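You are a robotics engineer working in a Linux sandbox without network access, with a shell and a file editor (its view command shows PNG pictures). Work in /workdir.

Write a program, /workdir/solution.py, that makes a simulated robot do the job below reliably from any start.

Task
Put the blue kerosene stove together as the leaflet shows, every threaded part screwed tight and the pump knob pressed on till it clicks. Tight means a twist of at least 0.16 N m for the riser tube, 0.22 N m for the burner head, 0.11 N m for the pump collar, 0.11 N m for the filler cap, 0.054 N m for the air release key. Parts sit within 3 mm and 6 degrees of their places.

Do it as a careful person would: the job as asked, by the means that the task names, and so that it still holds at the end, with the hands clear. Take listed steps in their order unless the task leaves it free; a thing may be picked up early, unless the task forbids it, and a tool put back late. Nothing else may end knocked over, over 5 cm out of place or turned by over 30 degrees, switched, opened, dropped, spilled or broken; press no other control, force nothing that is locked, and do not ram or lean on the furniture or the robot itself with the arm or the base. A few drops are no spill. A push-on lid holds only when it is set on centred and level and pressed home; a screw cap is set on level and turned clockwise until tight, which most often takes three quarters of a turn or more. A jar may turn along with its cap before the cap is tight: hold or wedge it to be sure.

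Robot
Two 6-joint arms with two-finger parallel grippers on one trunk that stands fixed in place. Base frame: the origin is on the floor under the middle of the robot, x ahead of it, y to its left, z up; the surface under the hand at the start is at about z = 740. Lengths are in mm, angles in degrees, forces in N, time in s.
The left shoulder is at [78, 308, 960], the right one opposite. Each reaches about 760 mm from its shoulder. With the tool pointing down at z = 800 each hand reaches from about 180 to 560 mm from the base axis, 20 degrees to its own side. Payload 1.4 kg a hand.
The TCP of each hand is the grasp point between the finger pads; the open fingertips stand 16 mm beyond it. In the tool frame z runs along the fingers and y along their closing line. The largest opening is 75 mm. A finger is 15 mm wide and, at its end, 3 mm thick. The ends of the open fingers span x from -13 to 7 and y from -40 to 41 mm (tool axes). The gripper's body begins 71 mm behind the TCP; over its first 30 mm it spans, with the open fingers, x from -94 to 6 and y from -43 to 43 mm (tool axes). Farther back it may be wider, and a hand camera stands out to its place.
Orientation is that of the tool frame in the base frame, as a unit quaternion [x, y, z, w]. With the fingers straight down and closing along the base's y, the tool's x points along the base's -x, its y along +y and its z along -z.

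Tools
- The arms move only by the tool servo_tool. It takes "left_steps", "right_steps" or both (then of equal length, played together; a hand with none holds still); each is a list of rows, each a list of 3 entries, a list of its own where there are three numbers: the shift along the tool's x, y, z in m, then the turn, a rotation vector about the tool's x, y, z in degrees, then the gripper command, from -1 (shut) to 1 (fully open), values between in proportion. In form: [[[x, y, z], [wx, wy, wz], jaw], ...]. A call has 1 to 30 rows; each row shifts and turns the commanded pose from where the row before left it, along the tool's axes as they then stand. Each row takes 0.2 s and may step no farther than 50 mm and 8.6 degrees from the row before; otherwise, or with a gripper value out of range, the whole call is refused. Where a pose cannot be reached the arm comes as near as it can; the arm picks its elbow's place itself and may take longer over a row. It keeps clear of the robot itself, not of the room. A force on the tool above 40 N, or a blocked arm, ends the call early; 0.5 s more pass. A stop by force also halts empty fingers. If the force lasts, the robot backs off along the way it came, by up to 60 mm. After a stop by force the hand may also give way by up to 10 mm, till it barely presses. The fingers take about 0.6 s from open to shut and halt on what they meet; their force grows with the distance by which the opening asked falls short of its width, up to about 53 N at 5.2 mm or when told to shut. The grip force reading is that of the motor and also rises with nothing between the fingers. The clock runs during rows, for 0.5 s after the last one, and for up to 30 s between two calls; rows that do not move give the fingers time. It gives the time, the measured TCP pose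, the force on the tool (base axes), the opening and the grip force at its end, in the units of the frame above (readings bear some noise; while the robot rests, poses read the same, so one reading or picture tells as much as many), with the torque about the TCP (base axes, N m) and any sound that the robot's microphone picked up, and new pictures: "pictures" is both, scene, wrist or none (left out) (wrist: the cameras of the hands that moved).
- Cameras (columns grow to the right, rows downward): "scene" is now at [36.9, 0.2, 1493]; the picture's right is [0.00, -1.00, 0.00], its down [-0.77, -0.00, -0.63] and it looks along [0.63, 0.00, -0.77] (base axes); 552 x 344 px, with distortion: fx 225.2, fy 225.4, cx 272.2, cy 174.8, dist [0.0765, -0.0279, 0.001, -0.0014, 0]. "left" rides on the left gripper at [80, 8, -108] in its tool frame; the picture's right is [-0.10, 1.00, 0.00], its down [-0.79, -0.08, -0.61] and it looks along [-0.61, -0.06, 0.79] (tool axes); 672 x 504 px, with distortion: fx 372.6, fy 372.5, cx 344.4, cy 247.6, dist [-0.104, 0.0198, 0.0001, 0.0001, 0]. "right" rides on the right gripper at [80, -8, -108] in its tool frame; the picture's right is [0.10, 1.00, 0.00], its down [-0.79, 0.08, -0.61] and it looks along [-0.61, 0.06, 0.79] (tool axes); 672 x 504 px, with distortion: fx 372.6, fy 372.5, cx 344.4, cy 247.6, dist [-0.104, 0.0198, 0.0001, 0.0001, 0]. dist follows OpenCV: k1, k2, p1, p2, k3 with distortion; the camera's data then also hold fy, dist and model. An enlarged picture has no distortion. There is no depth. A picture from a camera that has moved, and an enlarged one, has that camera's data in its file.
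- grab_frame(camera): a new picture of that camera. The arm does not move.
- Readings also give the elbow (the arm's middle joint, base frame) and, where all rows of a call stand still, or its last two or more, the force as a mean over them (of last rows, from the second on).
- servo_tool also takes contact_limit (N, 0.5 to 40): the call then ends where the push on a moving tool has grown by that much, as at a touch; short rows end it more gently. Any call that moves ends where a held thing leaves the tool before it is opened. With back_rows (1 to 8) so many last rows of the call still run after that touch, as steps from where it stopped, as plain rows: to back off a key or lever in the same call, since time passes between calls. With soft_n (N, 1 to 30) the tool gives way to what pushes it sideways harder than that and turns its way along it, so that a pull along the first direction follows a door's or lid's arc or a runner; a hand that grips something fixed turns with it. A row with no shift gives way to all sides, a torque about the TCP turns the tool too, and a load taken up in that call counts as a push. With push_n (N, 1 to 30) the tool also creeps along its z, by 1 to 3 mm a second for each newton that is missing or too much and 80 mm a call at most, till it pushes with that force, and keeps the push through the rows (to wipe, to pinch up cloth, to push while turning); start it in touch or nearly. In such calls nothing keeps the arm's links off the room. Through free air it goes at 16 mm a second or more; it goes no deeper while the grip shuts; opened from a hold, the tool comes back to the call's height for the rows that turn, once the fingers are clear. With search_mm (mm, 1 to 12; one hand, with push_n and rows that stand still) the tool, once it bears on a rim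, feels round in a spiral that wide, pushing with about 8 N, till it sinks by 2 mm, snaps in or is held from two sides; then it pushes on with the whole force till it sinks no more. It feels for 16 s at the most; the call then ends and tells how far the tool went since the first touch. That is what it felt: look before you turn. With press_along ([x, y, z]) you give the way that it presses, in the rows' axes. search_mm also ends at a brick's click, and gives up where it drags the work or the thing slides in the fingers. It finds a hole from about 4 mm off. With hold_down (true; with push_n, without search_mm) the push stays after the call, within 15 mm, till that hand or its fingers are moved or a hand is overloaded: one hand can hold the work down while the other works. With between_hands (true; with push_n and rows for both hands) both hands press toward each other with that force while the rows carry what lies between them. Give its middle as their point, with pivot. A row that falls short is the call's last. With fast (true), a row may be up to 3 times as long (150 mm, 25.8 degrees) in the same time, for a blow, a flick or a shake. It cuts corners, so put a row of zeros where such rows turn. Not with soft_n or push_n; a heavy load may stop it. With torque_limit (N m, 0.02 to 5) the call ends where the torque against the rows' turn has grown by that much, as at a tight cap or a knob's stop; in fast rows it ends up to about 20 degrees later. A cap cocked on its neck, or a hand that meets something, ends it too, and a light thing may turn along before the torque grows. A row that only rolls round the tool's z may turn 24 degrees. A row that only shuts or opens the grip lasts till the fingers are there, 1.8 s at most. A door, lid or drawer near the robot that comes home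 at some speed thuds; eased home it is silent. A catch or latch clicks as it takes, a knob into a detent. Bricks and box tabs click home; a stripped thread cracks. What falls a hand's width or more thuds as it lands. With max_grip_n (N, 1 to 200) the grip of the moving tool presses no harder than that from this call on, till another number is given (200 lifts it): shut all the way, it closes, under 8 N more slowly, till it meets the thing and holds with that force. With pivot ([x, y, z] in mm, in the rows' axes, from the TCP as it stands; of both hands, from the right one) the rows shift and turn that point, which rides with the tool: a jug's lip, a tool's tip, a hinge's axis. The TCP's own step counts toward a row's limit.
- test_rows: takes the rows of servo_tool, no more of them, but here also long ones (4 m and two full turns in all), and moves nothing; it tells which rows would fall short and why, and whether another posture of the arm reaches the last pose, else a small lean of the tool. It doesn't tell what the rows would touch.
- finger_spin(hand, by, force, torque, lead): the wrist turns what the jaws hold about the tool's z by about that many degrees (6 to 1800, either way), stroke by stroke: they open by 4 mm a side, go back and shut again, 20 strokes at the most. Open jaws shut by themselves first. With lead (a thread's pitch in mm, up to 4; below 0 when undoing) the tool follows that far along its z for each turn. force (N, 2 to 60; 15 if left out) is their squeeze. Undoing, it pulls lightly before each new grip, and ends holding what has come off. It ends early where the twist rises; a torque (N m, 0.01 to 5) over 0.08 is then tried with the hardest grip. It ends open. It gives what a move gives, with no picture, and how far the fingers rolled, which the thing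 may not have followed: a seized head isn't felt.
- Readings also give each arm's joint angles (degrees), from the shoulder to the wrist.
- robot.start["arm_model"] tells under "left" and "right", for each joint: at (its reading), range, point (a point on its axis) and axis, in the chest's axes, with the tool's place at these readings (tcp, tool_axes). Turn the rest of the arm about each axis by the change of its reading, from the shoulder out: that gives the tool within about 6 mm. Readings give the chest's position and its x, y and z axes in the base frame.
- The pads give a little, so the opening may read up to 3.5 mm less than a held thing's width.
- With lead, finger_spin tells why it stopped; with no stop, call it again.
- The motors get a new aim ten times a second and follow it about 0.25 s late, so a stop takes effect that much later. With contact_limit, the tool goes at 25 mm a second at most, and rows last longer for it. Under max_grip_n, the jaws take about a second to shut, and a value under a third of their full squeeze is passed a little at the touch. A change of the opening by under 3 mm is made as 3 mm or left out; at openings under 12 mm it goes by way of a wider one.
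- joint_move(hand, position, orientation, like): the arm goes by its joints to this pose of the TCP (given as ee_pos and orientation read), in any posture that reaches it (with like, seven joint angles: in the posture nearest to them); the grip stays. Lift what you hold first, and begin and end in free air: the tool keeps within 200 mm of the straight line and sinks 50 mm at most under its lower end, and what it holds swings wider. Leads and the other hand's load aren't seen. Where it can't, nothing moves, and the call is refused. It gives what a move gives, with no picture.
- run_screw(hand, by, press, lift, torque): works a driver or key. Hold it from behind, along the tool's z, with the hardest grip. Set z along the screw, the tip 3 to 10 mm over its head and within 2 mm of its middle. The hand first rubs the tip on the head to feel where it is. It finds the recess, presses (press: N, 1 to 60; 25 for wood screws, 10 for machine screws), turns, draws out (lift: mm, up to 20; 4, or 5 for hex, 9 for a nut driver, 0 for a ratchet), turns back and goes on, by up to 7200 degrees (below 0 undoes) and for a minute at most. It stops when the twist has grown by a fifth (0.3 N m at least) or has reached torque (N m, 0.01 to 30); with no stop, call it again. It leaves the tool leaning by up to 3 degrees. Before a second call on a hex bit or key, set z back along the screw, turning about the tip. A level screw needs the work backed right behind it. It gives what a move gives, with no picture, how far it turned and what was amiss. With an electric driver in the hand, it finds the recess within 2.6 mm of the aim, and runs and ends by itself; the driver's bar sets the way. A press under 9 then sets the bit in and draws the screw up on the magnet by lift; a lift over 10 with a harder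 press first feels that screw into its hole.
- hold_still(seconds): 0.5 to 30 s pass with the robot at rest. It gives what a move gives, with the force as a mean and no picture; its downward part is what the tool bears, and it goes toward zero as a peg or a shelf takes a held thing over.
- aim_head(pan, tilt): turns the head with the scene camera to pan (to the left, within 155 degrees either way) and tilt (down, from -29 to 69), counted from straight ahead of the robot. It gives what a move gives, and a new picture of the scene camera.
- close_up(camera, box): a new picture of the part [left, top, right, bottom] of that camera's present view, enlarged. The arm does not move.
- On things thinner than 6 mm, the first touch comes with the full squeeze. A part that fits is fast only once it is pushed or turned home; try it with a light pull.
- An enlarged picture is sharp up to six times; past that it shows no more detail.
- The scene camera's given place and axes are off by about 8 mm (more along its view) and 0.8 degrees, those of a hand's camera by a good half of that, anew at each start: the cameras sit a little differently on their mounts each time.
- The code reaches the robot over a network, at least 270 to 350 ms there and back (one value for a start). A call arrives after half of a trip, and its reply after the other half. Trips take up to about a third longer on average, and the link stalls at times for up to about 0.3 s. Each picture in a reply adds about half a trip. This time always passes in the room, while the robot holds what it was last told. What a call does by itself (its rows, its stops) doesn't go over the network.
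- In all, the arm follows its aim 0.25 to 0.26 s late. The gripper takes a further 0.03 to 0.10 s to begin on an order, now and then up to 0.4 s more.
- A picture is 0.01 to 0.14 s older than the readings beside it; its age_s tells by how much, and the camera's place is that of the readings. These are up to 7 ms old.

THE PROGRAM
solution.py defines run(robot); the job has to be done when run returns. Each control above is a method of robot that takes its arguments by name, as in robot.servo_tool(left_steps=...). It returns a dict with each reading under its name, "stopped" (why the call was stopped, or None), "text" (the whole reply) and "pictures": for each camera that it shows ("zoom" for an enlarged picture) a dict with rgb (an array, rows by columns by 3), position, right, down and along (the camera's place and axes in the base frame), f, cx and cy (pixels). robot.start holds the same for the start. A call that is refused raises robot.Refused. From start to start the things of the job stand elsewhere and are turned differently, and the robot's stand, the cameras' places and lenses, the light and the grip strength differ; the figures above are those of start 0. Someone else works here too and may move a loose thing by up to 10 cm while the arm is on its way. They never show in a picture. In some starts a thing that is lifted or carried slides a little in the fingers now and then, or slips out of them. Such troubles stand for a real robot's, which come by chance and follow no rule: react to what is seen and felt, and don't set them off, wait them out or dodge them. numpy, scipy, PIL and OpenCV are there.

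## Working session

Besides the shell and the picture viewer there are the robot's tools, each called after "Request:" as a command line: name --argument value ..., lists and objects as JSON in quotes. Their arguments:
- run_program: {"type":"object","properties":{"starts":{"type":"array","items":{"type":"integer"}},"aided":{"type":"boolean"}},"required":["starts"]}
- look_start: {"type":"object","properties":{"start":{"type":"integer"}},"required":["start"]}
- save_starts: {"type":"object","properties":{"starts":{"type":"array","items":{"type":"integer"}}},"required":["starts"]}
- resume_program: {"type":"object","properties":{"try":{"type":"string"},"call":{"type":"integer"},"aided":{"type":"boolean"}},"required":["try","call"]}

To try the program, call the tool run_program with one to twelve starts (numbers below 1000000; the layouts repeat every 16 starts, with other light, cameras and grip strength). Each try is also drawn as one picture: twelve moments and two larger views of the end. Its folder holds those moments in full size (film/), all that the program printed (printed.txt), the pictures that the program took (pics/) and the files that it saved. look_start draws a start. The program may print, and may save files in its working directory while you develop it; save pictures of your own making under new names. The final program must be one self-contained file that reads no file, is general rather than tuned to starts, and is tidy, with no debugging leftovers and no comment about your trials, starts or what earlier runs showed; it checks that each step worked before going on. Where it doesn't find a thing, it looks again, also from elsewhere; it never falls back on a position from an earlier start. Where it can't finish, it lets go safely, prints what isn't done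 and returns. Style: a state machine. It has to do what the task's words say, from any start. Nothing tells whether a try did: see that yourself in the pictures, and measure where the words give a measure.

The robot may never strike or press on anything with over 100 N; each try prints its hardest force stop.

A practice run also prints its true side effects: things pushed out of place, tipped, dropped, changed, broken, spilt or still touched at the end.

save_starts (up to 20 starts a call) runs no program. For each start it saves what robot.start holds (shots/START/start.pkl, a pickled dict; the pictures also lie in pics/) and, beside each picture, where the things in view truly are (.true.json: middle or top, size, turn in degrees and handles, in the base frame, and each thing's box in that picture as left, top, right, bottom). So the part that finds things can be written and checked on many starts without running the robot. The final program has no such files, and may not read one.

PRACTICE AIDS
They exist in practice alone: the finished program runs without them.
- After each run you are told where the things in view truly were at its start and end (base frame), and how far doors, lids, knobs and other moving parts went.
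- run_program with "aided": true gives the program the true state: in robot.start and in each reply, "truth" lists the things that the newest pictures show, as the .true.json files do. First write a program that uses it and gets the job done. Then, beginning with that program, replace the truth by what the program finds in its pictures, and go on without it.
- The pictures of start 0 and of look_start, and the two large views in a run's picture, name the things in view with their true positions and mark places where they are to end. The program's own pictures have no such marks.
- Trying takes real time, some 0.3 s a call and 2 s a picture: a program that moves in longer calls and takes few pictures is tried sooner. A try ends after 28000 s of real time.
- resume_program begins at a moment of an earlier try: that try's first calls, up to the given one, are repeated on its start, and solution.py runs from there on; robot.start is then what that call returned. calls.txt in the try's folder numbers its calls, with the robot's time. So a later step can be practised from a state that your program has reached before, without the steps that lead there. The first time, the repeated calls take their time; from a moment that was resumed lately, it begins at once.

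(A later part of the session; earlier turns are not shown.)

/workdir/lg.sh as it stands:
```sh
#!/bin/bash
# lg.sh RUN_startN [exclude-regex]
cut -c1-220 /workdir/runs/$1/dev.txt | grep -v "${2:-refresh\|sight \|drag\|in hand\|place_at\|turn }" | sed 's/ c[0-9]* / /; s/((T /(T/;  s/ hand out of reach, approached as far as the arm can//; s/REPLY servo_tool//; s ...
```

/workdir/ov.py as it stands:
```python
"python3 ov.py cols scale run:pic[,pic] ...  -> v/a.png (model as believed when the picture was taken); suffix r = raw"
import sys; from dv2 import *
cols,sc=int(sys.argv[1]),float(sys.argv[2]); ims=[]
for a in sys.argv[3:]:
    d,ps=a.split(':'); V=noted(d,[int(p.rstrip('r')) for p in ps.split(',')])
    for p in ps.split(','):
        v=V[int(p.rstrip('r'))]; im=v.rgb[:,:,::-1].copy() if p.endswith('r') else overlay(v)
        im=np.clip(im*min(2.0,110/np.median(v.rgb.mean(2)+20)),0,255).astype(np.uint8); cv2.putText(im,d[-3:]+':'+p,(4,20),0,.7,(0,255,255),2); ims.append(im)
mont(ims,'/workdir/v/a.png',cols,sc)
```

```bash
cd /workdir; cat src/b_vision.py; cat src/a_geom.py | grep -n "^def \|^[A-Z]"
```

```text
from a_geom import *


# ---------------------------------------------------------------------------
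# Pictures, solid models, and fitting the edges of a model to a picture
# ---------------------------------------------------------------------------

NOTHING, WOOD, BLUE, BRASS, STEEL, MIRROR, BLACK, RED, GREY, HOLE, DARK_WOOD = range(11)
# By material, how its tone (log red/green, log green/blue, log brightness) differs from the table's.
TONES = np.array([(np.nan, np.nan, np.nan), (0, 0, 0), (-0.8, -0.75, -0.1), (0, 0.5, 0), (-0.22, -0.25, 0.3),
                  (np.nan, np.nan, np.nan), (-0.18, -0.22, -0.9), (0.9, -0.15, -0.1), (-0.22, -0.26, -0.6),
                  (np.nan, np.nan, -1.8), (0.07, -0.09, -0.5)])
TONE_WEIGHTS = vec(1, 1, 0.05)


def tones_of(colours):
    red, green, blue = np.moveaxis(np.log(colours + 4), -1, 0)
    return np.stack([red - green, green - blue, (red + green + blue) / 3], -1)


def ramp(values, low, high):
    return np.clip((values - low) / (high - low), 0, 1)


def sample(image, pixels):
    grid = np.asarray(pixels, np.float32).reshape(len(pixels), -1, 2)
    found = cv2.remap(image, grid, None, cv2.INTER_LINEAR, borderMode=cv2.BORDER_REPLICATE)
    return found.reshape(np.shape(pixels)[:-1] + image.shape[2:])


class View:
    """A picture with its lens; frame is the camera's pose (x right, y down, z along)."""

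    def __init__(self, picture):
        self.rgb = picture['rgb']
        self.height, self.width = self.rgb.shape[:2]
        self.focal = vec(picture['f'], picture.get('fy', picture['f']))
        self.centre = vec(picture['cx'] - 0.5, picture['cy'] - 0.5)
        self.lens = np.array(picture.get('dist', np.zeros(5)), float)
        axes = np.c_[picture['right'], picture['down'], picture['along']]
        self.told = pose(picture['position'], Rotation.from_matrix(axes).as_matrix())
        self.frame = self.told
        self.gripper = []
        self.smooth = cv2.GaussianBlur(self.rgb.astype(np.float32), (0, 0), 0.8)

    @property
    def eye(self):
        return self.frame[:3, 3]

    def project(self, points):
        local = (np.asarray(points, float) - self.eye) @ self.frame[:3, :3]
        depth = np.maximum(local[..., 2], 1.0)
        x, y = local[..., 0] / depth, local[..., 1] / depth
        k1, k2, p1, p2, _ = self.lens
        r2 = np.minimum(x * x + y * y, 2.6)
        gain = 1 + k1 * r2 + k2 * r2 * r2
        bent = np.stack([x * gain + 2 * p1 * x * y + p2 * (r2 + 2 * x * x),
                         y * gain + 2 * p2 * x * y + p1 * (r2 + 2 * y * y)], -1)
        return bent * self.focal + self.centre

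    def rays(self, pixels):
        flat = ((np.asarray(pixels, float) - self.centre) / self.focal).reshape(-1, 1, 2)
        if self.lens.any():
            flat = cv2.undistortPoints(flat, np.eye(3), self.lens)
        flat = flat.reshape(-1, 2)
        return unit(np.c_[flat, np.ones(len(flat))]) @ self.frame[:3, :3].T

    def on_level(self, pixels, height):
        rays = self.rays(pixels)
        return self.eye + rays * ((height - self.eye[2]) / np.minimum(rays[:, 2], -1e-3))[:, None]

    def holds(self, pixels, border=0):
        return ((pixels >= border) & (pixels <= vec(self.width, self.height) - 1 - border)).all(-1)

    @cached_property
    def likeness(self):
        """By material, how much each pixel looks like it."""
        tones = tones_of(self.smooth)
        table = tones[::3, ::3][(abs(tones[::3, ::3, :2] - (0.3, 0.35)) < (0.18, 0.2)).all(-1)]
        tones -= np.median(table, 0) if len(table) > 200 else vec(0.23, 0.28, 4.5)
        redder, yellower, brighter = np.moveaxis(tones, -1, 0)
        brass, blue = ramp(yellower + 0.2 * np.maximum(brighter, 0), 0.15, 0.3), ramp(-redder - yellower, 0.8, 1.05)
        red = ramp(redder, 0.35, 0.6) * (1 - brass)
        plain = ramp(-redder - yellower, 0.1, 0.22) * (1 - blue)
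        return {WOOD: ramp(-np.hypot(redder, yellower), -0.13, -0.06), BRASS: brass, BLUE: blue, RED: red,
                BLACK: plain * ramp(-brighter, -0.1, 0.3), STEEL: plain * ramp(brighter, -0.5, -0.1),
                DARK_WOOD: ramp(redder - yellower, 0.03, 0.08) * (1 - red) * ramp(-brighter, -0.3, 0),
                HOLE: ramp(-brighter, 0.1, 0.6)}


def spread(length, step):
    count = max(int(length / step), 1)
    return (np.arange(count) + 0.5) / count


class Lathe:
    """A turned shape about an upright axis. The profile (r, z) runs from the bottom outward, up and inward."""

    def __init__(self, profile, material, at=(0, 0, 0), rims=None):
        self.profile, self.material, self.at = np.array(profile, float), material, vec(*at)
        self.rims = range(len(profile)) if rims is None else rims
        low, high = self.profile[:, 1].min(), self.profile[:, 1].max()
        self.middle = self.at + UP * (low + high) / 2
        self.reach = math.hypot(self.profile[:, 0].max(), (high - low) / 2)

    def moved(self, frame):
        return Lathe(self.profile, self.material, apply(frame, self.at), self.rims)

    def edges(self, eye, step):
        """Points and directions of the rims and of the outline seen from eye."""
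        eye = eye - self.at
        points, tangents = [np.zeros((0, 3))], [np.zeros((0, 3))]
        for r, z in self.profile[list(self.rims)]:
            if r > 0:
                angle = 2 * np.pi * spread(max(2 * np.pi * r, 16 * step), step)
                points.append(np.c_[r * np.cos(angle), r * np.sin(angle), np.full(len(angle), z)])
                tangents.append(np.c_[-np.sin(angle), np.cos(angle), 0 * angle])
        for (r0, z0), (r1, z1) in zip(self.profile, self.profile[1:]):
            if z1 - z0 < 1.5:
                continue
            cosine = (r0 + (r1 - r0) * (eye[2] - z0) / (z1 - z0)) / max(math.hypot(*eye[:2]), 1e-6)
            for side in (-1, 1) if abs(cosine) < 1 else ():
                outward = toward(heading(eye) + side * math.degrees(math.acos(cosine)))
                start, run = outward * r0 + UP * z0, outward * (r1 - r0) + UP * (z1 - z0)
                along = spread(norm(run), step)
                points.append(start + along[:, None] * run)
                tangents.append(np.tile(unit(run), (len(along), 1)))
        return np.concatenate(points) + self.at, np.concatenate(tangents)

    def depth(self, eye, rays):
        eye = eye - self.at
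        square, mixed, start = (rays[:, :2] ** 2).sum(1), rays[:, :2] @ eye[:2], eye[:2] @ eye[:2]
        nearest = np.full(len(rays), np.inf)
        for (r0, z0), (r1, z1) in zip(self.profile, self.profile[1:]):
            if abs(z1 - z0) < 1e-6:
                t = (z0 - eye[2]) / rays[:, 2]
                r2 = start + 2 * mixed * t + square * t * t
                trials = [(t, (r2 >= min(r0, r1) ** 2) & (r2 <= max(r0, r1) ** 2))]
            else:
                slope = (r1 - r0) / (z1 - z0)
                base, growth = r0 + slope * (eye[2] - z0), slope * rays[:, 2]
                a, b = square - growth ** 2, mixed - base * growth
                root = np.sqrt(b * b - a * (start - base ** 2))
                trials = [(t, abs(eye[2] + t * rays[:, 2] - (z0 + z1) / 2) <= abs(z1 - z0) / 2)
                          for t in ((-b - root) / a, (-b + root) / a)]
            for t, hit in trials:
                nearest = np.where(hit & (t > 0) & (t < nearest), t, nearest)
        return nearest


class Loft:
    """A convex shape with flat faces between two rings of corners, anticlockwise seen from the top."""

    def __init__(self, bottom, top, material, uprights=True):
        self.bottom, self.top = np.array(bottom, float), np.array(top, float)
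        self.material, self.uprights = material, uprights
        sides = unit(np.cross(np.roll(self.top, -1, 0) - self.top, self.top - self.bottom))
        axis = unit(np.cross(self.top, np.roll(self.top, -1, 0)).sum(0))
        self.normals = np.vstack([sides, axis, -axis])
        self.offsets = np.r_[(sides * self.top).sum(1), self.top[0] @ axis, -self.bottom[0] @ axis]
        corners = np.vstack([self.bottom, self.top])
        self.middle = corners.mean(0)
        self.reach = np.linalg.norm(corners - self.middle, axis=1).max()

    def moved(self, frame):
        return Loft(apply(frame, self.bottom), apply(frame, self.top), self.material, self.uprights)

    def edges(self, eye, step):
        lines = [(ring[i - 1], ring[i]) for ring in (self.bottom, self.top) for i in range(len(ring))]
        lines += list(zip(self.bottom, self.top)) if self.uprights else []
        points, tangents = [], []
        for start, end in lines:
            along = spread(norm(end - start), step)
            points.append(start + along[:, None] * (end - start))
            tangents.append(np.tile(unit(end - start), (len(along), 1)))
        return np.concatenate(points), np.concatenate(tangents)

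    def depth(self, eye, rays):
        closing = rays @ self.normals.T
        t = (self.offsets - self.normals @ eye) / closing
        enter, leave = np.where(closing < 0, t, 0).max(1), np.where(closing >= 0, t, np.inf).min(1)
        return np.where(enter < leave, enter, np.inf)


def rectangle(x, y, z):
    return [(x[0], y[0], z), (x[1], y[0], z), (x[1], y[1], z), (x[0], y[1], z)]


def prism(outline, low, high, material, frame=np.eye(4), uprights=True):
    rings = (apply(frame, [(x, y, z) for x, y, *_ in outline]) for z in (low, high))
    return Loft(*rings, material, uprights)


def block(x, y, z, material, frame=np.eye(4)):
    return prism(rectangle(x, y, 0), z[0], z[1], material, frame)


def cast(scene, eye, rays, table):
    """Depth and material of what the rays meet first; scene is a list of (shapes, frame)."""
    with np.errstate(all='ignore'):
        depth = np.where(rays[:, 2] < 0, (table - eye[2]) / rays[:, 2], np.inf)
        material = np.where(np.isfinite(depth), WOOD, NOTHING)
        for shapes, frame in scene:
            local_eye, local_rays = apply(inverse(frame), eye), rays @ frame[:3, :3]
            for shape in shapes:
                gap = shape.middle - local_eye
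                near = np.flatnonzero(gap @ gap - (local_rays @ gap) ** 2 <= shape.reach ** 2)
                if len(near):
                    found = shape.depth(local_eye, local_rays[near])
                    closer = found < depth[near]
                    depth[near[closer]], material[near[closer]] = found[closer], shape.material
    return depth, material


class Edges:
    """The visible edge points of a body in one view, with how strongly the picture shows an edge beside each."""

    def __init__(self, view, shapes, frame, others, table, span, spacing=5.0):
        self.view = view
        eye = apply(inverse(frame), view.eye)
        parts = [s.edges(eye, max(spacing * norm(s.middle - eye) / view.focal[0], 0.3)) for s in shapes]
        local, tangents = (np.concatenate(column) for column in zip(*parts))
        points, tangents = apply(frame, local), tangents @ frame[:3, :3].T
        pixels = view.project(points)
        index = np.flatnonzero(view.holds(pixels, 3) & ((points - view.eye) @ view.frame[:3, 2] > 20))
        scene = [(shapes, frame)] + others
        sight = points[index] - view.eye
        depth, _ = cast(scene, view.eye, unit(sight), table - 0.5)
        self.index = index = index[depth > np.linalg.norm(sight, axis=1) - 0.5]
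        self.local, self.pixels = local[index], pixels[index]
        along = unit(view.project(points[index] + 0.2 * tangents[index]) - self.pixels)
        self.normals = np.c_[-along[:, 1], along[:, 0]]
        self.offsets = np.arange(-span, span + 0.01, 0.5 if span <= 8 else 1.0)
        self.strength = np.zeros((len(index), len(self.offsets)))
        self.outline = np.zeros(len(index), bool)
        if len(index):
            before, after = (cast(scene, view.eye, view.rays(self.pixels + side * self.normals), table)[1]
                             for side in (-1.5, 1.5))
            self.measure(along, before, after)

    def measure(self, along, before, after):
        line = self.pixels[:, None] + self.offsets[:, None] * self.normals[:, None]
        colours = sum(sample(self.view.smooth, line + shift * along[:, None]) for shift in (-1.5, 0, 1.5)) / 3
        step = self.offsets[1] - self.offsets[0]
        light = np.linalg.norm(colours, axis=2).mean(1, keepdims=True) + 25
        change = np.linalg.norm(np.gradient(colours, step, axis=1), axis=2) / light
        expected = np.nan_to_num(TONES[after] - TONES[before])
        contrast = expected ** 2 @ TONE_WEIGHTS
        self.outline = contrast > 0.02
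        share = (np.gradient(tones_of(colours), step, axis=1) * (expected * TONE_WEIGHTS)[:, None]).sum(2)
        share = np.maximum(share, 0) / np.maximum(contrast, 0.02)[:, None]
        directed = np.maximum(np.cbrt(change * share ** 2) * 0.7, 0.35 * change)
        self.strength = np.where(self.outline[:, None], directed, 0.5 * change)
        self.strength *= self.view.holds(line, 1)

    def shift(self, frame):
        """How far the points of the body at frame have moved across their edges, in pixels."""
        return ((self.view.project(apply(frame, self.local)) - self.pixels) * self.normals).sum(1)

    def targets(self, shift, blur):
        """Where each edge lies in the picture, looking about blur pixels around shift, and the trust in it."""
        window = np.exp(-0.5 * ((self.offsets - shift[:, None]) / blur) ** 2)
        peak = (self.strength * window).argmax(1)
        near = np.exp(-0.5 * ((self.offsets - self.offsets[peak, None]) / 1.5) ** 2) * self.strength ** 3 + 1e-15
        target = (near * self.offsets).sum(1) / near.sum(1)
        height = self.strength[np.arange(len(peak)), peak]
        return target, height ** 2 / (height ** 2 + 0.04 ** 2) * np.exp(-0.5 * ((target - shift) / blur) ** 2)


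class Fit:
    """Result of fitting a body: its frame, how well each freedom is known, and the share of its outline seen."""

    def __init__(self, frame, centre, information, support, count):
        self.frame, self.centre, self.information = frame, centre, information
        self.support, self.count = support, count


def fit_body(views, shapes, frame, doubt, reach, table, others=(), centre=None):
    """Move a body till its edges lie on those in the views.

    doubt holds the spread of the six freedoms about the first guess, reach is how far off it may be (mm).
    """
    first = frame
    centre = frame[:3, 3] if centre is None else centre
    prior = np.diag(1 / np.maximum(np.array(doubt, float), 1e-3) ** 2) if np.ndim(doubt) == 1 else np.linalg.inv(doubt)
    scales = [view.focal[0] / norm(centre - view.eye) for view in views]
    steps = [nudged(np.eye(4), 0.01 * axis, centre) for axis in np.eye(6)]
    while True:
        last = reach * max(scales) < 5
        blurs = [max(reach * scale * 0.6, 2.0) for scale in scales]
        sets = [Edges(view, shapes, frame, list(others), table, min(2.2 * blur + 1, 70), 5 if last else 7)
                for view, blur in zip(views, blurs)]
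        for narrowing in (1.0, 0.85, 0.7, 0.6, 0.6):
            information, pull, seen, count = np.zeros((6, 6)), np.zeros(6), 0.0, 0
            for edges, blur in zip(sets, blurs):
                if not len(edges.pixels):
                    continue
                shift = edges.shift(frame)
                target, trust = edges.targets(shift, blur * narrowing)
                slopes = np.array([edges.shift(step @ frame) - shift for step in steps]).T / 0.01
                weight = trust * np.where(edges.outline, 1.0, 0.4) / (blur * narrowing) ** 2
                information += slopes.T @ (slopes * weight[:, None])
                pull += slopes.T @ (weight * (target - shift))
                seen, count = seen + (trust[edges.outline] > 0.25).sum(), count + edges.outline.sum()
            gone = twist_between(pose(centre), frame @ inverse(first) @ pose(centre))
            frame = nudged(frame, np.linalg.solve(information + prior, pull - prior @ gone), centre)
        if last:
            return Fit(frame, centre, information, seen / max(count, 1), count)
        reach *= 0.4
15:UP = np.array([0.0, 0.0, 1.0])
16:TOOL_DOWN = np.diag([-1.0, 1.0, -1.0])
19:def vec(*values):
23:def norm(v):
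27:def unit(v):
31:def wrap(angle, period=360.0):
35:def heading(v):
39:def toward(angle):
43:def turn(rotation_vector):
47:def turn_of(matrix):
51:def pose(position=(0, 0, 0), rotation=None):
59:def flat_pose(position, yaw=0.0):
63:def inverse(frame):
67:def apply(frame, points):
71:def shifted(frame, offset):
75:def nudged(frame, twist, centre=None):
82:def twist_between(start, end):
86:def yaw_of(frame):
90:def lean_of(frame):
94:def tool_axes(yaw, pitch=0.0, roll=0.0):
```

```bash
cd /workdir; python3 ov.py 3 0.75 017_start210:53,54,28 017_start218:45,46 017_start217:44 2>&1 | tail -3; grep -n "measured" runs/017_start218/dev.txt runs/017_start217/dev.txt | cut -c1-110
```

```text
runs/017_start218/dev.txt:84:234s c115 p34 measured [-8.3 -5.1 16.4] 1.2 24.5 (T [5.2 -6.9] 47.0 105.0 91.0 1)
runs/017_start218/dev.txt:93:247s c122 p36 measured [1.1 -.25 8.0] .54 24.5 (T [.33 2.2] 39.0 96.0 90.0 0)
runs/017_start218/dev.txt:110:272s c135 p38 measured [-.99 .59 4.2] .27 24.5 (T [-.71 .20] 35.0 92.0 90.0 0)
runs/017_start218/dev.txt:134:369s c164 p43 measured [-6.0 2.4 27.8] .50 48.5 (T [-1.7 -6.0] 104.0 117.0 12.0 
runs/017_start218/dev.txt:147:388s c174 p45 measured [.87 -1.2 10.7] .42 48.5 (T [1.3 .00] 87.0 100.0 10.0 0)
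runs/017_start218/dev.txt:158:416s c188 p50 measured [-6.9 -5.7 18.8] 1.3 49.0 (T [5.3 -5.0] 96.0 143.0 158.0 
runs/017_start218/dev.txt:171:432s c197 p52 measured [-7.1 2.0 -2.7] 7.3 48.7 (T [-.70 .00] 83.0 129.0 157.0 0
runs/017_start218/dev.txt:214:532s c237 p54 measured [-1.7 4.6 22.0] 8.9 48.5 (T [-5.7 -7.0] 100.0 149.0 153.0
runs/017_start218/dev.txt:229:592s c250 p54 REPLY servo_tool {'stopped': 'stopped in row 20 (right hand): the 
runs/017_start218/dev.txt:264:658s c291 p59 measured [-6.8 4.5 28.0] .19 20.9 (T [-4.7 -7.0] 140.0 158.0 47.0 
runs/017_start218/dev.txt:277:676s c301 p61 measured [.70 -.06 4.9] .21 20.9 (T [.30 .00] 114.0 132.0 46.0 1)
runs/017_start218/dev.txt:288:705s c316 p66 measured [-9.2 -1.4 31.4] 2.4 39.1 (T [4.3 -11.0] 143.0 172.0 34.0
runs/017_start217/dev.txt:56:203s c86 p27 measured [-4.4 -.23 85.9] .81 5.0 (T [166.2 24.6] 143.0 243.0 -121.0
runs/017_start217/dev.txt:66:215s c93 p29 measured [-.36 .68 55.4] .85 5.0 (T [165.4 28.6] 112.0 213.0 -121.0 
runs/017_start217/dev.txt:94:279s c122 p29 REPLY servo_tool {'stopped': 'stopped in row 3 (left hand): it sank
runs/017_start217/dev.txt:108:299s c132 p31 measured [14.1 -2.9 72.6] 4.2 5.0 (T [167.8 40.6] 129.0 230.0 -118
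runs/017_start217/dev.txt:119:316s c141 p33 measured [.76 -1.2 64.7] 1.2 5.0 (T [167.4 29.6] 122.0 222.0 -119.
runs/017_start217/dev.txt:143:382s c173 p42 measured [2.7 4.4 69.9] 1.5 31.0 (T [161.5 31.8] 181.0 197.0 152.0
runs/017_start217/dev.txt:161:410s c187 p44 measured [-1.3 .64 10.4] 2.3 31.0 (T [165.4 28.6] 122.0 138.0 152.
runs/017_start217/dev.txt:182:445s c204 p46 measured [.00 .08 10.1] 2.3 31.0 (T [165.4 30.6] 122.0 137.0 152.0
runs/017_start217/dev.txt:204:483s c222 p48 measured [2.0 1.4 10.3] 2.8 31.0 (T [164.5 32.7] 122.0 137.0 152.0
```

View /workdir/v/a.png

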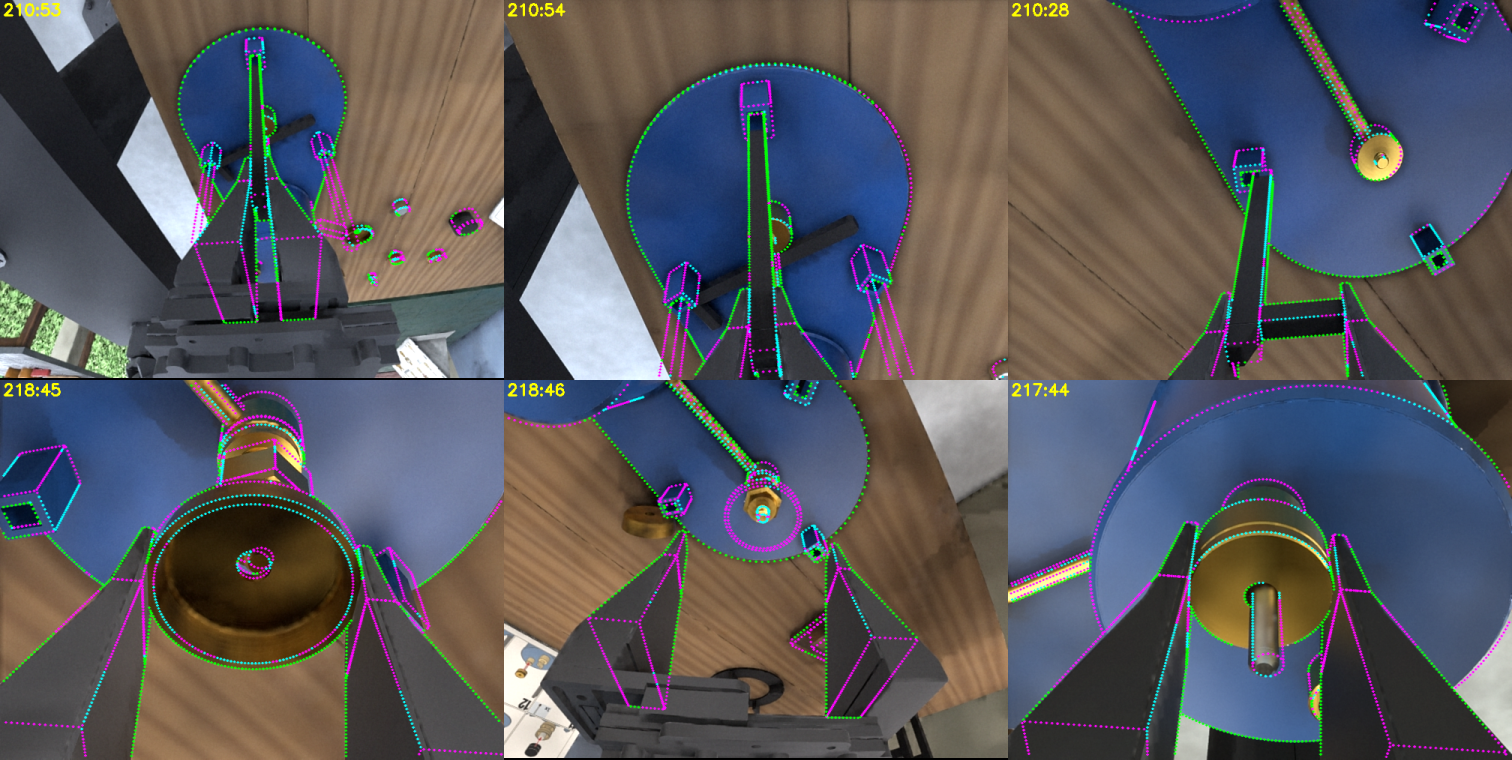

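```bash
cd /workdir; python3 -c "
import cv2,glob,numpy as np
def L(d,n,box,s=4):
    im=cv2.imread(glob.glob(f'runs/017_start{d}/p/{n:03d}_*')[0]); x,y,w,h=box; c=im[y:y+h,x:x+w].astype(float); c=np.clip(c*min(3,130/np.median(c.mean(2)+10)),0,255).astype(np.uint8); return cv2.resize(c,(360,360),interpolation=cv2.INTER_CUBIC)
ims=[L(210,54,(276,80,120,120)),L(210,50,(276,80,120,120)),L(210,28,(270,170,120,120)),L(210,37,(250,150,180,180)),L(217,44,(200,110,280,280)),L(218,52,(150,90,380,380)),L(218,50,(150,90,380,380)),L(211,40,(200,110,280,280))]
cv2.imwrite('v/a.png',np.vstack([np.hstack(ims[:4]),np.hstack(ims[4:])]))"; grep measured runs/017_start211/dev.txt | cut -c1-60
```

```text
183s c77 p27 measured [-3.5 -1.3 87.3] 1.3 5.0 (T [167.3 26.
199s c86 p29 measured [1.5 -1.2 65.8] .08 5.0 (T [168.3 31.0
270s c120 p38 measured [2.2 -2.8 62.3] 1.3 31.0 (T [168.3 32
286s c129 p40 measured [1.4 2.6 37.9] 1.1 31.0 (T [163.3 32.
308s c141 p42 measured [-.80 -.15 10.7] .02 31.0 (T [165.3 3
346s c160 p44 measured [.60 -.07 10.6] .37 31.0 (T [165.3 32
376s c175 p46 measured [-1.3 1.8 10.4] 2.2 30.9 (T [163.3 30
```

View /workdir/v/a.png

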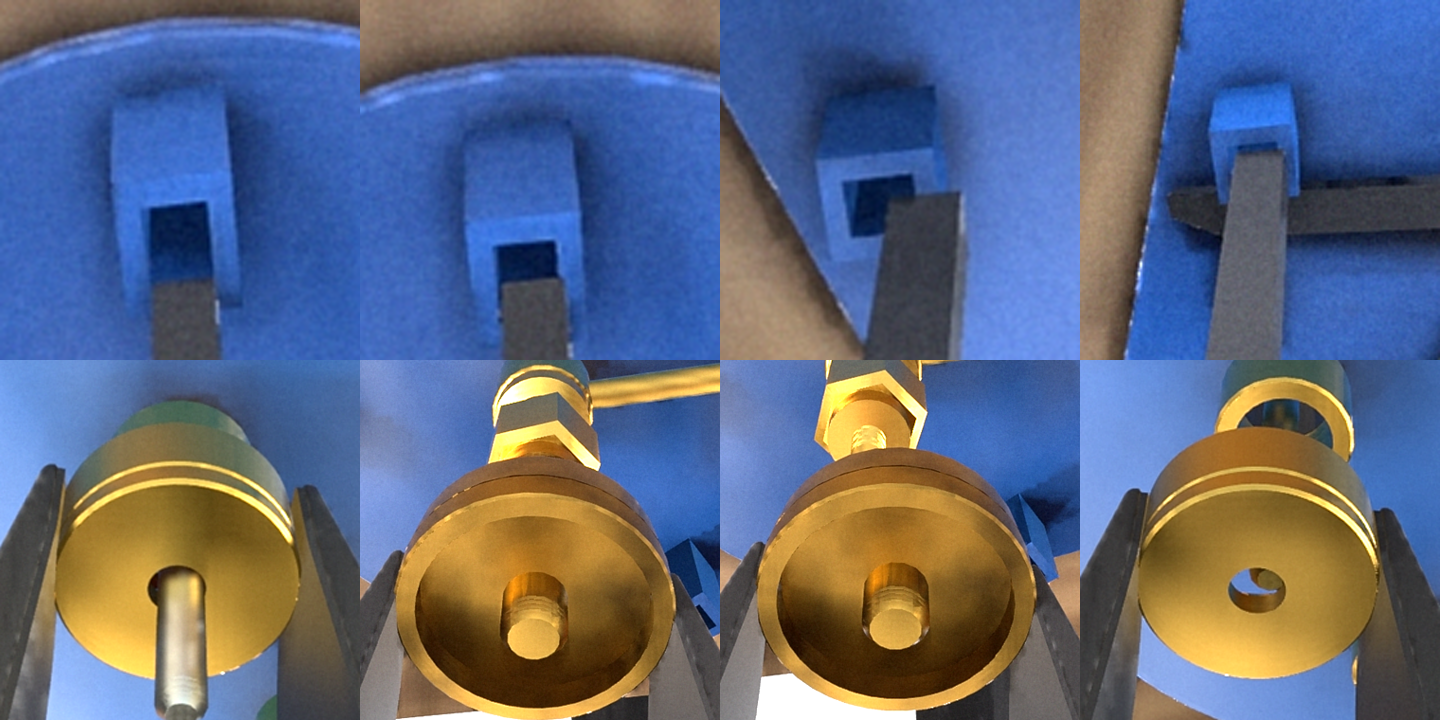

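```bash
cd /workdir; for s in 208 210 211 212 213 215 216 217 218 220 221 223; do echo "$s $(grep -h ' haul \| tank \[\|LOST\| put \|tank grips' runs/017_start$s/dev.txt | grep -v sight | sed 's/ c[0-9]* p[0-9]*//' | cut -c1-90 | tr '\n' '|')"; done; ./lg.sh 017_start221 "refresh\|place_at\|wrist\|poised\| out \|anchored\|capture\|first touch\|landed\| peck [0-9]\|drag\|stirred\|File\|~~\|sight tank" | sed -n '/===== leg/,$p' | cut -c1-135 | sed 's/ p[0-9]* / /' | head -36
```

```text
208 61s haul [332.0 40.0] 18 ()|85s tank grips (14.9 22.4)|142s tank [330.3 45.9 740.0] -92.2 (T [320.4 43.3] -92.0 0)|
210 59s haul [332.0 40.0] 36 (riser tube)|81s put riser tube [323.7 -274.9 740.0] ((T [368.7 -308.1] .00 57.0 -66.0 0))|81s haul [332.0 40.0] 18 (priming cup)|106s put priming cup [476.7 -226.5 740.0] ((T [336.0 -150.8] .00 13.0 -17.0 0))|106s haul [332.0 40.0] 18 ()|129s tank grips (14.9 21.6)|183s tank [332.2 43.5 740.0] -92.9 (T [328.6 47.2] -93.0 0)|
211 60s haul [332.0 40.0] 0 (riser tube)|83s put riser tube [474.7 -425.4 740.0] ((T [528.8 -35.9] .00 57.0 -88.0 0))|83s haul [332.0 40.0] 0 ()|104s tank grips (14.8 21.9)|157s tank [327.3 42.0 740.0] -89.9 (T [344.0 44.3] -90.0 0)|
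212 61s haul [332.0 40.0] 0 ()|85s tank grips (14.9 21.6)|137s tank [328.1 42.2 740.0] -91.8 (T [342.8 34.1] -94.0 0)|
213 60s haul [320.0 52.0] 0 (riser tube)|84s put riser tube [324.2 -327.2 740.0] ((T [423.2 -163.5] .00 57.0 68.0 0))|84s haul [320.0 52.0] 0 ()|109s tank grips (17.0 22.1)|163s tank [444.5 53.6 740.0] -92.1 (T [440.2 58.3] -91.0 0)|163s haul [332.0 40.0] 18 ()|186s tank grips (14.9 21.6)|237s tank [330.8 44.5 740.0] -90.5 (T [325.8 47.3] -89.0 0)|
215 60s haul [332.0 40.0] -36 (riser tube burner head)|85s put burner head [375.1 -303.4 740.0] ((T [400.6 -271.8] .00 46.0 34.0 0))|85s haul [332.0 40.0] -36 (riser tube)|109s put riser tube [299.8 -401.3 740.0] ((T [496.3 -345.5] .00 57.0 -31.0 0))|109s haul [332.0 40.0] -36 ()|130s tank grips (17.0 21.4)|190s tank [452.0 25.1 740.0] -89.7 (T [460.8 32.3] -89.0 0)|190s haul [332.0 40.0] -18 ()|214s tank grips (15.0 21.4)|264s tank [334.4 36.8 740.0] -92.2 (T [343.2 42.3] -91.0 0)|
216 61s haul [332.0 40.0] 0 (riser tube)|85s put riser tube [324.8 -326.4 740.0] ((T [409.1 -257.7] .00 57.0 -66.0 0))|85s haul [332.0 40.0] 0 ()|106s tank grips (14.8 21.1)|182s tank [317.5 34.1 740.0] -87.9 (T [346.8 43.3] -89.0 0)|
217 61s haul [332.0 40.0] 36 (priming cup)|92s put priming cup [300.6 -400.8 740.0] ((T [503.1 -211.4] .00 13.0 -67.0 0))|92s haul [332.0 40.0] 36 ()|112s tank grips (15.1 21.6)|179s tank [324.6 45.1 740.0] -89.2 (T [327.6 49.3] -88.0 0)|
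218 57s haul [332.0 40.0] 36 ()|83s tank grips (17.0 21.6)|140s tank [422.4 87.5 740.0] -90.3 (T [427.6 99.3] -88.0 0)|140s haul [332.0 40.0] 0 ()|164s tank grips (14.9 21.8)|213s tank [337.4 41.0 740.0] -91.1 (T [343.8 51.3] -89.0 0)|
220 59s haul [345.0 30.0] 36 ()|91s tank grips (15.0 22.6)|153s tank [338.3 27.6 740.0] -116.5 (T [343.1 24.3] -118.0 0)|184s put riser tube [447.6 -396.8 740.0] ((T [332.7 284.4] .00 57.0 -3.0 0))|
221 61s haul [338.0 36.0] 18 (riser tube)|83s put riser tube [325.1 -300.5 740.0] ((T [421.8 -220.0] .00 57.0 -20.0 0))|83s haul [320.0 52.0] 18 ()|110s tank grips (17.0 22.1)|165s tank [457.9 91.0 740.0] -90.9 (T [456.0 95.3] -90.0 0)|165s haul [320.0 52.0] 0 ()|202s tank grips (17.0 .00)|243s tank [458.9 91.0 740.0] -91.0 (T [456.0 95.3] -90.0 0)|243s haul [320.0 52.0] 0 ()|281s tank grips (17.0 .00)|321s tank [459.4 90.9 740.0] -91.0 (T [456.0 95.3] -90.0 0)|321s haul [320.0 52.0] 0 ()|358s tank grips (17.0 .00)|400s tank [459.8 90.5 740.0] -91.0 (T [456.0 95.3] -90.0 0)|400s haul [320.0 52.0] 0 ()|438s tank grips (17.0 .00)|480s tank [460.1 90.3 740.0] -91.0 (T [456.0 95.3] -90.0 0)|480s haul [320.0 52.0] 0 ()|511s put leg [275.0 73.9 740.0] ((T [-308.7 -62.0] 9.0 164.0 -102.0 1) (T [-259.7 -72.0] 9|534s put leg [293.2 -47.3 740.0] ((T [-308.7 -62.0] 9.0 164.0 -102.0 1) (T [214.3 -164.0] |560s put leg [249.6 -2.9 740.0] ((T [120.3 -122.0] .00 8.0 -52.0 90) (T [214.3 -164.0] -27|
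223 54s haul [332.0 40.0] -18 (riser tube)|82s put riser tube [327.1 -300.3 740.0] ((T [282.9 -289.8] .00 57.0 -4.0 0))|82s haul [332.0 40.0] -18 ()|104s tank grips (17.1 22.5)|163s tank [453.4 2.4 740.0] -87.5 (T [462.0 13.0] -85.0 0)|163s haul [332.0 40.0] 0 ()|188s tank grips (15.0 21.9)|239s tank [335.1 41.2 740.0] -91.7 (T [343.0 49.3] -90.0 0)|
480s ===== leg
491s sight rack 9 [6.6 6.3 -6.6 .17 .74 -.73] .42 420
491s sight rack 6 [.28 2.8 -.90 .45 1.6 -.69] .88 455
491s before left leg 0 5.1 [-2.4 15.5 0 0 0 -.86]
499s shut 7.7 [.21 -.02 .73]
511s put leg [275 73.9 740.0] (T[-308.7 -62.0] 9 164 -102 1) (T [-259.7 -72.0] 9 164 -102 1) (T [83.3 -145.0] -27 41 -148 78))
516s sight rack 9 [-1.1 -2.2 -.15 .07 .89 -.66] .94 396
516s before left leg 0 16.3 [-.74 -2.9 0 0 0 -.75]
523s shut 7.7 [.91 -.77 -.73]
534s put leg [293.2 -47.3 740.0] (T[-308.7 -62.0] 9 164 -102 1) (T [214.3 -164.0] -27 41 -179 78) (T [83.3 -145.0] -27 41 -148 78))
539s sight rack 9 [-2.3 .89 2 0 -.10 .67] .96 310
539s before left leg 0 23.7 [-3.3 1.00 0 0 0 .65]
547s shut 7.7 [1.1 -.89 .95]
550s tight route -4
560s put leg [249.6 -2.9 740.0] (T[120.3 -122.0] 0 8 -52 90) (T [214.3 -164.0] -27 41 -179 78) (T [78.3 -140.0] 0 8 126 90))
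    f=Fitting(ask(job,seat),seat); hand=f.hand; f.hover()
    if not grasp: job.relay(parts[0],job.left if seat.kind is RING else job.right); continue

563s ===== leg
    f=Fitting(ask(job,seat),seat); hand=f.hand; f.hover()
    if not grasp: job.relay(parts[0],job.left if seat.kind is RING else job.right); continue

566s ===== leg
    f=Fitting(ask(job,seat),seat); hand=f.hand; f.hover()
    if not grasp: job.relay(parts[0],job.left if seat.kind is RING else job.right); continue
```

```bash
cd /workdir; ./lg.sh 017_start213 "refresh\|sight " | sed -n '/tank grips/,/ tank \[/p' | head -24 | cut -c1-175 | sed 's/ p[0-9]* / /'; ./lg.sh 017_start221 "refresh" | sed -n '/^165s.*haul/,/tank grips/p' | cut -c1-215 | head -20; ./lg.sh 017_start212 "refresh\|sight " | grep "drag" | cut -c1-150| sed 's/ p[0-9]* / /'
```

```text
109s tank grips (17 22.1)
111s drag .05 ([-.11 .07 1.5] [-.31 -.12 5.5]) ([.00 0 2.0] [.00 0 2.0]) (T [548.7 66.5] -99 0)
113s drag .15 ([-1.2 -.08 2.4] [-2.6 -.71 7.1]) ([-9.1 -1.6 2.0] [-10.5 -1.4 -.64]) (T [531 70.0] -95 0)
114s drag .20 ([-2.9 -.30 3.6] [-8.4 -2.8 11.5]) ([-14.4 -1.8 1.7] [-22.3 -7 -1.1]) (T [511 63.0] -95 0)
116s drag .33 ([-3.7 .13 4.7] [-9.5 -3 14.0]) ([-6.9 3.5 2.3] [-14.2 -2.1 -1.1]) (T [476.6 59.2] -93 0)
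118s  {'right': 'row 4 (row 4: the arm would meet the other arm; short by 4 mm and 0 degrees)'}
118s anchor refused it found no way there; nothing moved
120s drag .49 ([-4 .72 5.6] [-9.6 -2.8 14.0]) ([-2.3 4.5 2.4] [-10.7 -.29 -.79]) (T [440.2 58.3] -91 0)
121s anchor refused it found no way there; nothing moved
123s  {'the left forearm leant on something, up to 4 N': ''}
123s anchor refused it found no way there; nothing moved
128s  {'right': 'row 3 (row 3: the arm would meet the other arm; short by 3 mm and 0 degrees)'}
163s tank [444.5 53.6 740.0] -92.1 (T [440.2 58.3] -91 0)
186s tank grips (14.9 21.6)
188s drag .09 ([-.02 .11 1.6] [-.43 -.20 5.7]) ([.00 0 2.0] [.00 0 2.0]) (T [440.2 58.3] -91 0)
189s drag .27 ([-.85 .56 2.5] [-2.8 -.45 7.8]) ([-8.6 3.8 2.0] [-9.9 1.9 .29]) (T [428.8 62.3] -89 3)
191s drag .42 ([-2.7 1.2 4.0] [-7.1 -.86 10.8]) ([-19 6.6 2.4] [-19.5 2 -3.9]) (T [398.6 69.3] -88 2)
193s drag .69 ([-3.4 1.4 4.9] [-9.8 -1.8 13.0]) ([-6.6 1.6 2.1] [-11.5 -3.4 -2.4]) (T [360.8 64.3] -89 1)
195s drag 1 ([-3 1.5 5.0] [-9.7 -2.3 14.0]) ([3.8 -1 .50] [-2.5 -3.8 -.33]) (T [325.8 46.3] -89 1)
202s  {'right': 'row 3 (row 3: the arm would meet the other arm; short by 12 mm and 0 degrees)'}
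206s tight route -4
237s tank [330.8 44.5 740.0] -90.5 (T [325.8 47.3] -89 0)
165s p24 haul [320 52.0] 0 ()
176s p25 sight tank 5 [.69 1.1 -.62 .05 .18 .32] .99 295
184s p25 place_at ([-.10 1.9 -15.6] [-.28 1.4 -14.5] [.31 2.1 -13.6] [.28 2.2 -12.3] [1.5 1.4 -8.4])
187s p25  {'right': 'row 12 (row 12: the arm would meet the other arm; short by 27 mm and 3 degrees)'}
188s p26 sight tank 5 [0 .04 -2.5 .03 -.02 .03] .68 288
191s p26  {'right': 'row 3 (row 3: the arm would meet the other arm; short by 9 mm and 0 degrees)', 'the left forearm leant on something, up to 
193s p26  {'right': 'row 1 (row 1: the arm would meet the other arm; short by 26 mm and 2 degrees)'}
195s p26  {'right': 'row 1 (row 1: the arm would meet the other arm; short by 25 mm and 3 degrees)'}
197s p26  {'right': 'row 1 (row 1: the arm would meet the other arm; short by 26 mm and 3 degrees)'}
199s p26  {'right': 'row 1 (row 1: the arm would meet the other arm; short by 26 mm and 3 degrees)'}
200s p26 place_at ([4.9 30.1 -22.8] [3.5 29.7 -15.5] [3.5 29.8 -15.2] [3.4 29.8 -15.3] [3.4 29.8 -15.2])
202s p26 tank grips (17 0)
87s drag .07 ([-.08 .11 1.5] [-.34 -.13 5.5]) ([0 0 2.0] [.00 0 2.0]) (T [519.1 57.9] -96 0)
88s drag .20 ([-1.3 .10 2.1] [-3.1 -.95 7.7]) ([-11.5 -.18 .41] [-11.6 -2.7 -.03]) (T [502.8 60.1] -94 2)
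90s drag .28 ([-3.2 -.14 3.1] [-8.4 -2.9 11.8]) ([-17.7 -1.9 .69] [-21.5 -7.7 -3.2]) (T [477 51.0] -95 0)
92s drag .52 ([-3.7 .24 3.5] [-9.5 -3.2 13.5]) ([-4.8 3 .27] [-8.2 -1.7 -.17]) (T [428.8 45.1] -94 0)
94s drag .79 ([-3.5 .84 4.0] [-9.5 -3.2 14.0]) ([1.6 3.5 .69] [-2.6 -.81 .57]) (T [378.8 38.1] -94 0)
96s drag 1 ([-3 1.6 4.5] [-9.5 -3.1 14.0]) ([3.7 4.1 .34] [-.49 .57 .75]) (T [342.8 34.1] -94 0)
```

```bash
cd /workdir; cat /tmp/tp.py; cat /tmp/tp2.py; cat build.py; sed -n 1,200p src/c_search.py
```

```text
import sys; sys.path[:0]=['/workdir','/workdir/src']
from i_plans import *
import pickle,json,glob,time
KINDS={k.name:k for k in list(globals().values()) if isinstance(k,Kind)}
class R: pass
def world(n):
    r=R(); r.start=pickle.load(open(f'/workdir/shots/{n}/start.pkl','rb'))
    tr={}
    for f in glob.glob(f'/workdir/shots/{n}/pics/*.true.json'):
        for t in json.load(open(f))['things']: tr[t['name']]=t
    b=Bench(r); L=Hand(r,'left',b); Rr=Hand(r,'right',b)
    t=tr['stove tank']; b.tank=Tank(b.belief,standing([*(vec(*t['centre'])-68.3*toward(t['yaw']))[:2],t['yaw']]))
    t=tr['stove leg rack']; b.rack=Thing(RACK,flat_pose(vec(*t['centre'][:2],740)-12.4*toward(t['yaw']+90),t['yaw']))
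    b.legs=[Thing(LEG,l,b.rack) for l in RACK_LEGS]; b.parts[PLUNGER]=Thing(PLUNGER,RACK_PLUNGER,b.rack)
    for k in LOOSE_KINDS:
        if k.name in tr: t=tr[k.name]; b.parts[k]=Thing(k,flat_pose((*t['centre'][:2],740),t['yaw']))
    return b,L,Rr
if __name__=='__main__':
  for n in range(16):
    b,L,Rr=world(n); t=time.time(); p=haul_plan(b,L,Rr)
    if not p: print(n,'NONE',b.tank.place,b.rack.place); continue
    h,way=p; e=h.at(1)
    print(n,len(b.parts),b.tank.place[:2],e[:2,3],round(yaw_of(e)),h.bow,round(h.gap_to(b.rack)),[p.kind.name[-6:] for p in way],[(round(yaw_of(g@pose(rotation=TOOL_DOWN))),round(180-lean_of(g))) for g in h.grips.values()],round(time.time()-t,1))
exec(open('/tmp/tp.py').read().split("if __name__")[0])
import k_job
for place in WORK_PLACES[:4]:
  for dx,dy in ((0,0),(8,8),(-8,-8)):
    b,L,Rr=world(4); b.tank.loosen(1,1,standing((place[0]+dx,place[1]+dy,place[2]))); out=[]
    for seat in k_job.SEATS:
        p=next(l for l in b.legs if l.carrier is b.rack) if seat.kind is LEG else b.parts[seat.kind]
        s=''
        for h in (L,Rr):
            best=None
            for pitch in ((0,) if seat.torque else (0,10,20,28,35)):
                for hold,w in (p.kind.holds if seat.kind is LEG else p.kind.holds[:1]):
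                    g=Grasp(h,p,hold,w,pitch); o=seatings(h,p,seat,inverse(g.local),w)
                    if o and best is None: best=(15*len(o)-15) if seat.torque else f'p{pitch}'
            s+=f'{best if best is not None else "-"}/'
        out.append(p.kind.name.split()[-1][:4]+':'+s[:-1]); p.local,p.carrier=seat.local,b.tank
    print(place,dx,' '.join(out))
"python3 build.py [final] : src/*.py -> solution.py"
import sys,glob,re
final='final' in sys.argv
out=[] if final else ["import sys; sys.path.insert(0,'/workdir')\n"]
for f in sorted(glob.glob('/workdir/src/*.py')):
    L=[l for l in open(f) if not re.match(r'from [a-z]_\w+ import \*',l) and not(final and l.rstrip().endswith('# dev'))]
    out.append(''.join(L).strip('\n')+'\n\n\n')
if len(sys.argv)>1 and not final: out.append(open(sys.argv[1]).read())
s=re.sub(r'\n{4,}','\n\n\n',''.join(out)).rstrip()+'\n'
s=re.sub(r'\n\n\n(    def |    @)',r'\n\n\1',s)
open('/workdir/solution.py','w').write(s); compile(s,'solution.py','exec'); print(s.count('\n'),'lines')
from c_models import *


# ---------------------------------------------------------------------------
# Searching a picture for parts that stand on the table
# ---------------------------------------------------------------------------

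TABLE = 740.0
GOOD_MATCH = 0.6


def pixel_grid(middle, count, step):
    line = np.arange(-count, count + 1) * step
    return np.stack(np.meshgrid(line + middle[0], line + middle[1]), -1)


class Search:
    """Looks for the shapes of parts among the colours of a view, leaving out what the bodies in hidden cover."""

    def __init__(self, view, hidden):
        self.view = view
        pixels = np.stack(np.meshgrid(np.arange(2, view.width, 4), np.arange(2, view.height, 4)), -1)
        material = cast(hidden, view.eye, view.rays(pixels), TABLE)[1].reshape(pixels.shape[:2])
        clear = cv2.erode((material == WOOD).astype(np.float32), np.ones((3, 3)))
        self.clear = cv2.resize(clear, (view.width, view.height))
        self.clear[[0, -1]] = self.clear[:, [0, -1]] = 0

    def spots(self, kind):
        """Places on the table where a patch of the kind's colour shows, and how wide each patch is."""
        mask = (self.view.likeness[kind.material] * self.clear > 0.5).astype(np.uint8)
        _, _, boxes, middles = cv2.connectedComponentsWithStats(cv2.morphologyEx(mask, cv2.MORPH_CLOSE, np.ones((3, 3))))
        for box, point in zip(boxes[1:], self.view.on_level(middles[1:], TABLE + kind.middle[2]) if mask.any() else ()):
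            scale = norm(point - self.view.eye) / self.view.focal[0]
            if box[4] * scale ** 2 > 0.3 * kind.radius ** 2 and max(box[2:4]) * scale < 6 * kind.reach + 120:
                yield point - UP * kind.middle[2], max(box[2:4]) * scale

    def shows(self, thing):
        """Whether the thing would be in plain sight where it is thought to be."""
        middle, radius = apply(thing.frame, thing.kind.middle), thing.kind.radius
        points = middle + [0.7 * radius * toward(angle) for angle in range(0, 360, 45)]
        steep = unit(self.view.eye - middle)[2] > 0.55 and (middle - self.view.eye) @ self.view.frame[:3, 2] > 40
        return steep and sample(self.clear, self.view.project(points)).mean() > 0.8

    def match(self, kind, frame, span):
        """How well the kind matches at best within span of frame, and where."""
        view, middle = self.view, apply(frame, kind.middle)
        centre, scale = view.project(middle), view.focal[0] / ((middle - view.eye) @ view.frame[:3, 2])
        step = kind.reach * scale / 22
        inner, outer = pixel_grid(centre, 28, step), pixel_grid(centre, 29 + int(span * scale / step), step)
        drawn = cast([(kind.shapes, frame)], view.eye, view.rays(inner), TABLE - 0.5)[1].reshape(inner.shape[:2])
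        body = (drawn > WOOD).astype(np.float32)
        margin = 3 if step > 0.8 else 5
        ring = cv2.dilate(body, np.ones((margin + 4,) * 2)) - cv2.dilate(body, np.ones((margin,) * 2))
        clear = sample(self.clear, outer)

        def total(mask, material=None):
            image = clear if material is None else sample(view.likeness[material], outer) * clear
            return cv2.matchTemplate(image, mask.astype(np.float32), cv2.TM_CCORR)
        shown = {material: total(drawn == material) for material in set(np.unique(drawn)) & set(view.likeness) - {WOOD}}
        weights = {material: (np.maximum(area, 0) + 1) ** -0.5 for material, area in shown.items()}
        filled = sum(total(drawn == material, material) * weights[material] for material in shown)
        filled = filled / (sum(shown[material] * weights[material] for material in shown) + 0.1)
        around = total(ring) + 1
        spilt = (0.6 * total(ring, kind.material) + 0.4 * (around - total(ring, WOOD))) / around
        share = total(body) / (body.sum() + 1)
        quality = (filled - spilt) * (0.85 + 0.15 * share) * (share > 0.45)
        best = np.array(np.unravel_index(quality.argmax(), quality.shape))
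        found = view.on_level(centre + (best[::-1] - (len(quality) - 1) / 2) * step, middle[2])[0]
        return quality.max(), shifted(frame, found - middle)

    def closest(self, kind, place, span, yaw=None):
        """The best match about a place, near that yaw or at any."""
        yaws = np.arange(0, max(kind.period, 1), 15) if yaw is None else [yaw]
        trials = [flat_pose(place, yaw) @ pose(-kind.middle * (1, 1, 0)) for yaw in yaws]
        quality, frame = max((self.match(kind, trial, span) for trial in trials), key=lambda pair: pair[0])
        for spread in (6, 3) if kind.period else (0,):
            trials = [frame @ flat_pose((0, 0, 0), yaw) for yaw in {-spread, 0, spread}]
            quality, frame = max((self.match(kind, trial, 0.2 * kind.reach) for trial in trials), key=lambda pair: pair[0])
        return quality, frame

    def candidates(self, kind, near=None, within=150.0):
        """Matches of the kind, the best first."""
        found = []
        for place, width in self.spots(kind):
            if (near is None or norm((place - near)[:2]) < within + width / 2) and 150 < place[0] < 950:
                found.append(self.closest(kind, place, max(width / 2 - kind.radius, 0) + 0.5 * kind.reach))
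        return sorted(found, key=lambda pair: -pair[0])


def distinct(matches):
    """The best few matches, each at a place of its own."""
    kept = []
    for quality, frame in sorted(matches, key=lambda match: -match[0]):
        if all(norm(frame[:3, 3] - other[:3, 3]) > 18 for _, other in kept):
            kept.append((quality, frame))
    return kept[:3]


def share_out(offers, eye, taken=()):
    """The best choice of at most one match (quality, frame) per kind such that no two claim the same patch."""
    if not offers:
        return 0.0, {}
    (kind, matches), rest = offers[0], offers[1:]
    best = share_out(rest, eye, taken)
    for quality, frame in matches:
        middle = apply(frame, kind.middle)
        apart = [norm(np.cross(middle - other, unit(middle - eye))) > 0.6 * (kind.radius + radius)
                 for other, radius in taken]
        if quality > GOOD_MATCH and all(apart):
            worth, chosen = share_out(rest, eye, (*taken, (middle, kind.radius)))
            if worth + quality - 0.3 > best[0]:
                best = worth + quality - 0.3, {**chosen, kind: frame}
    return best
```

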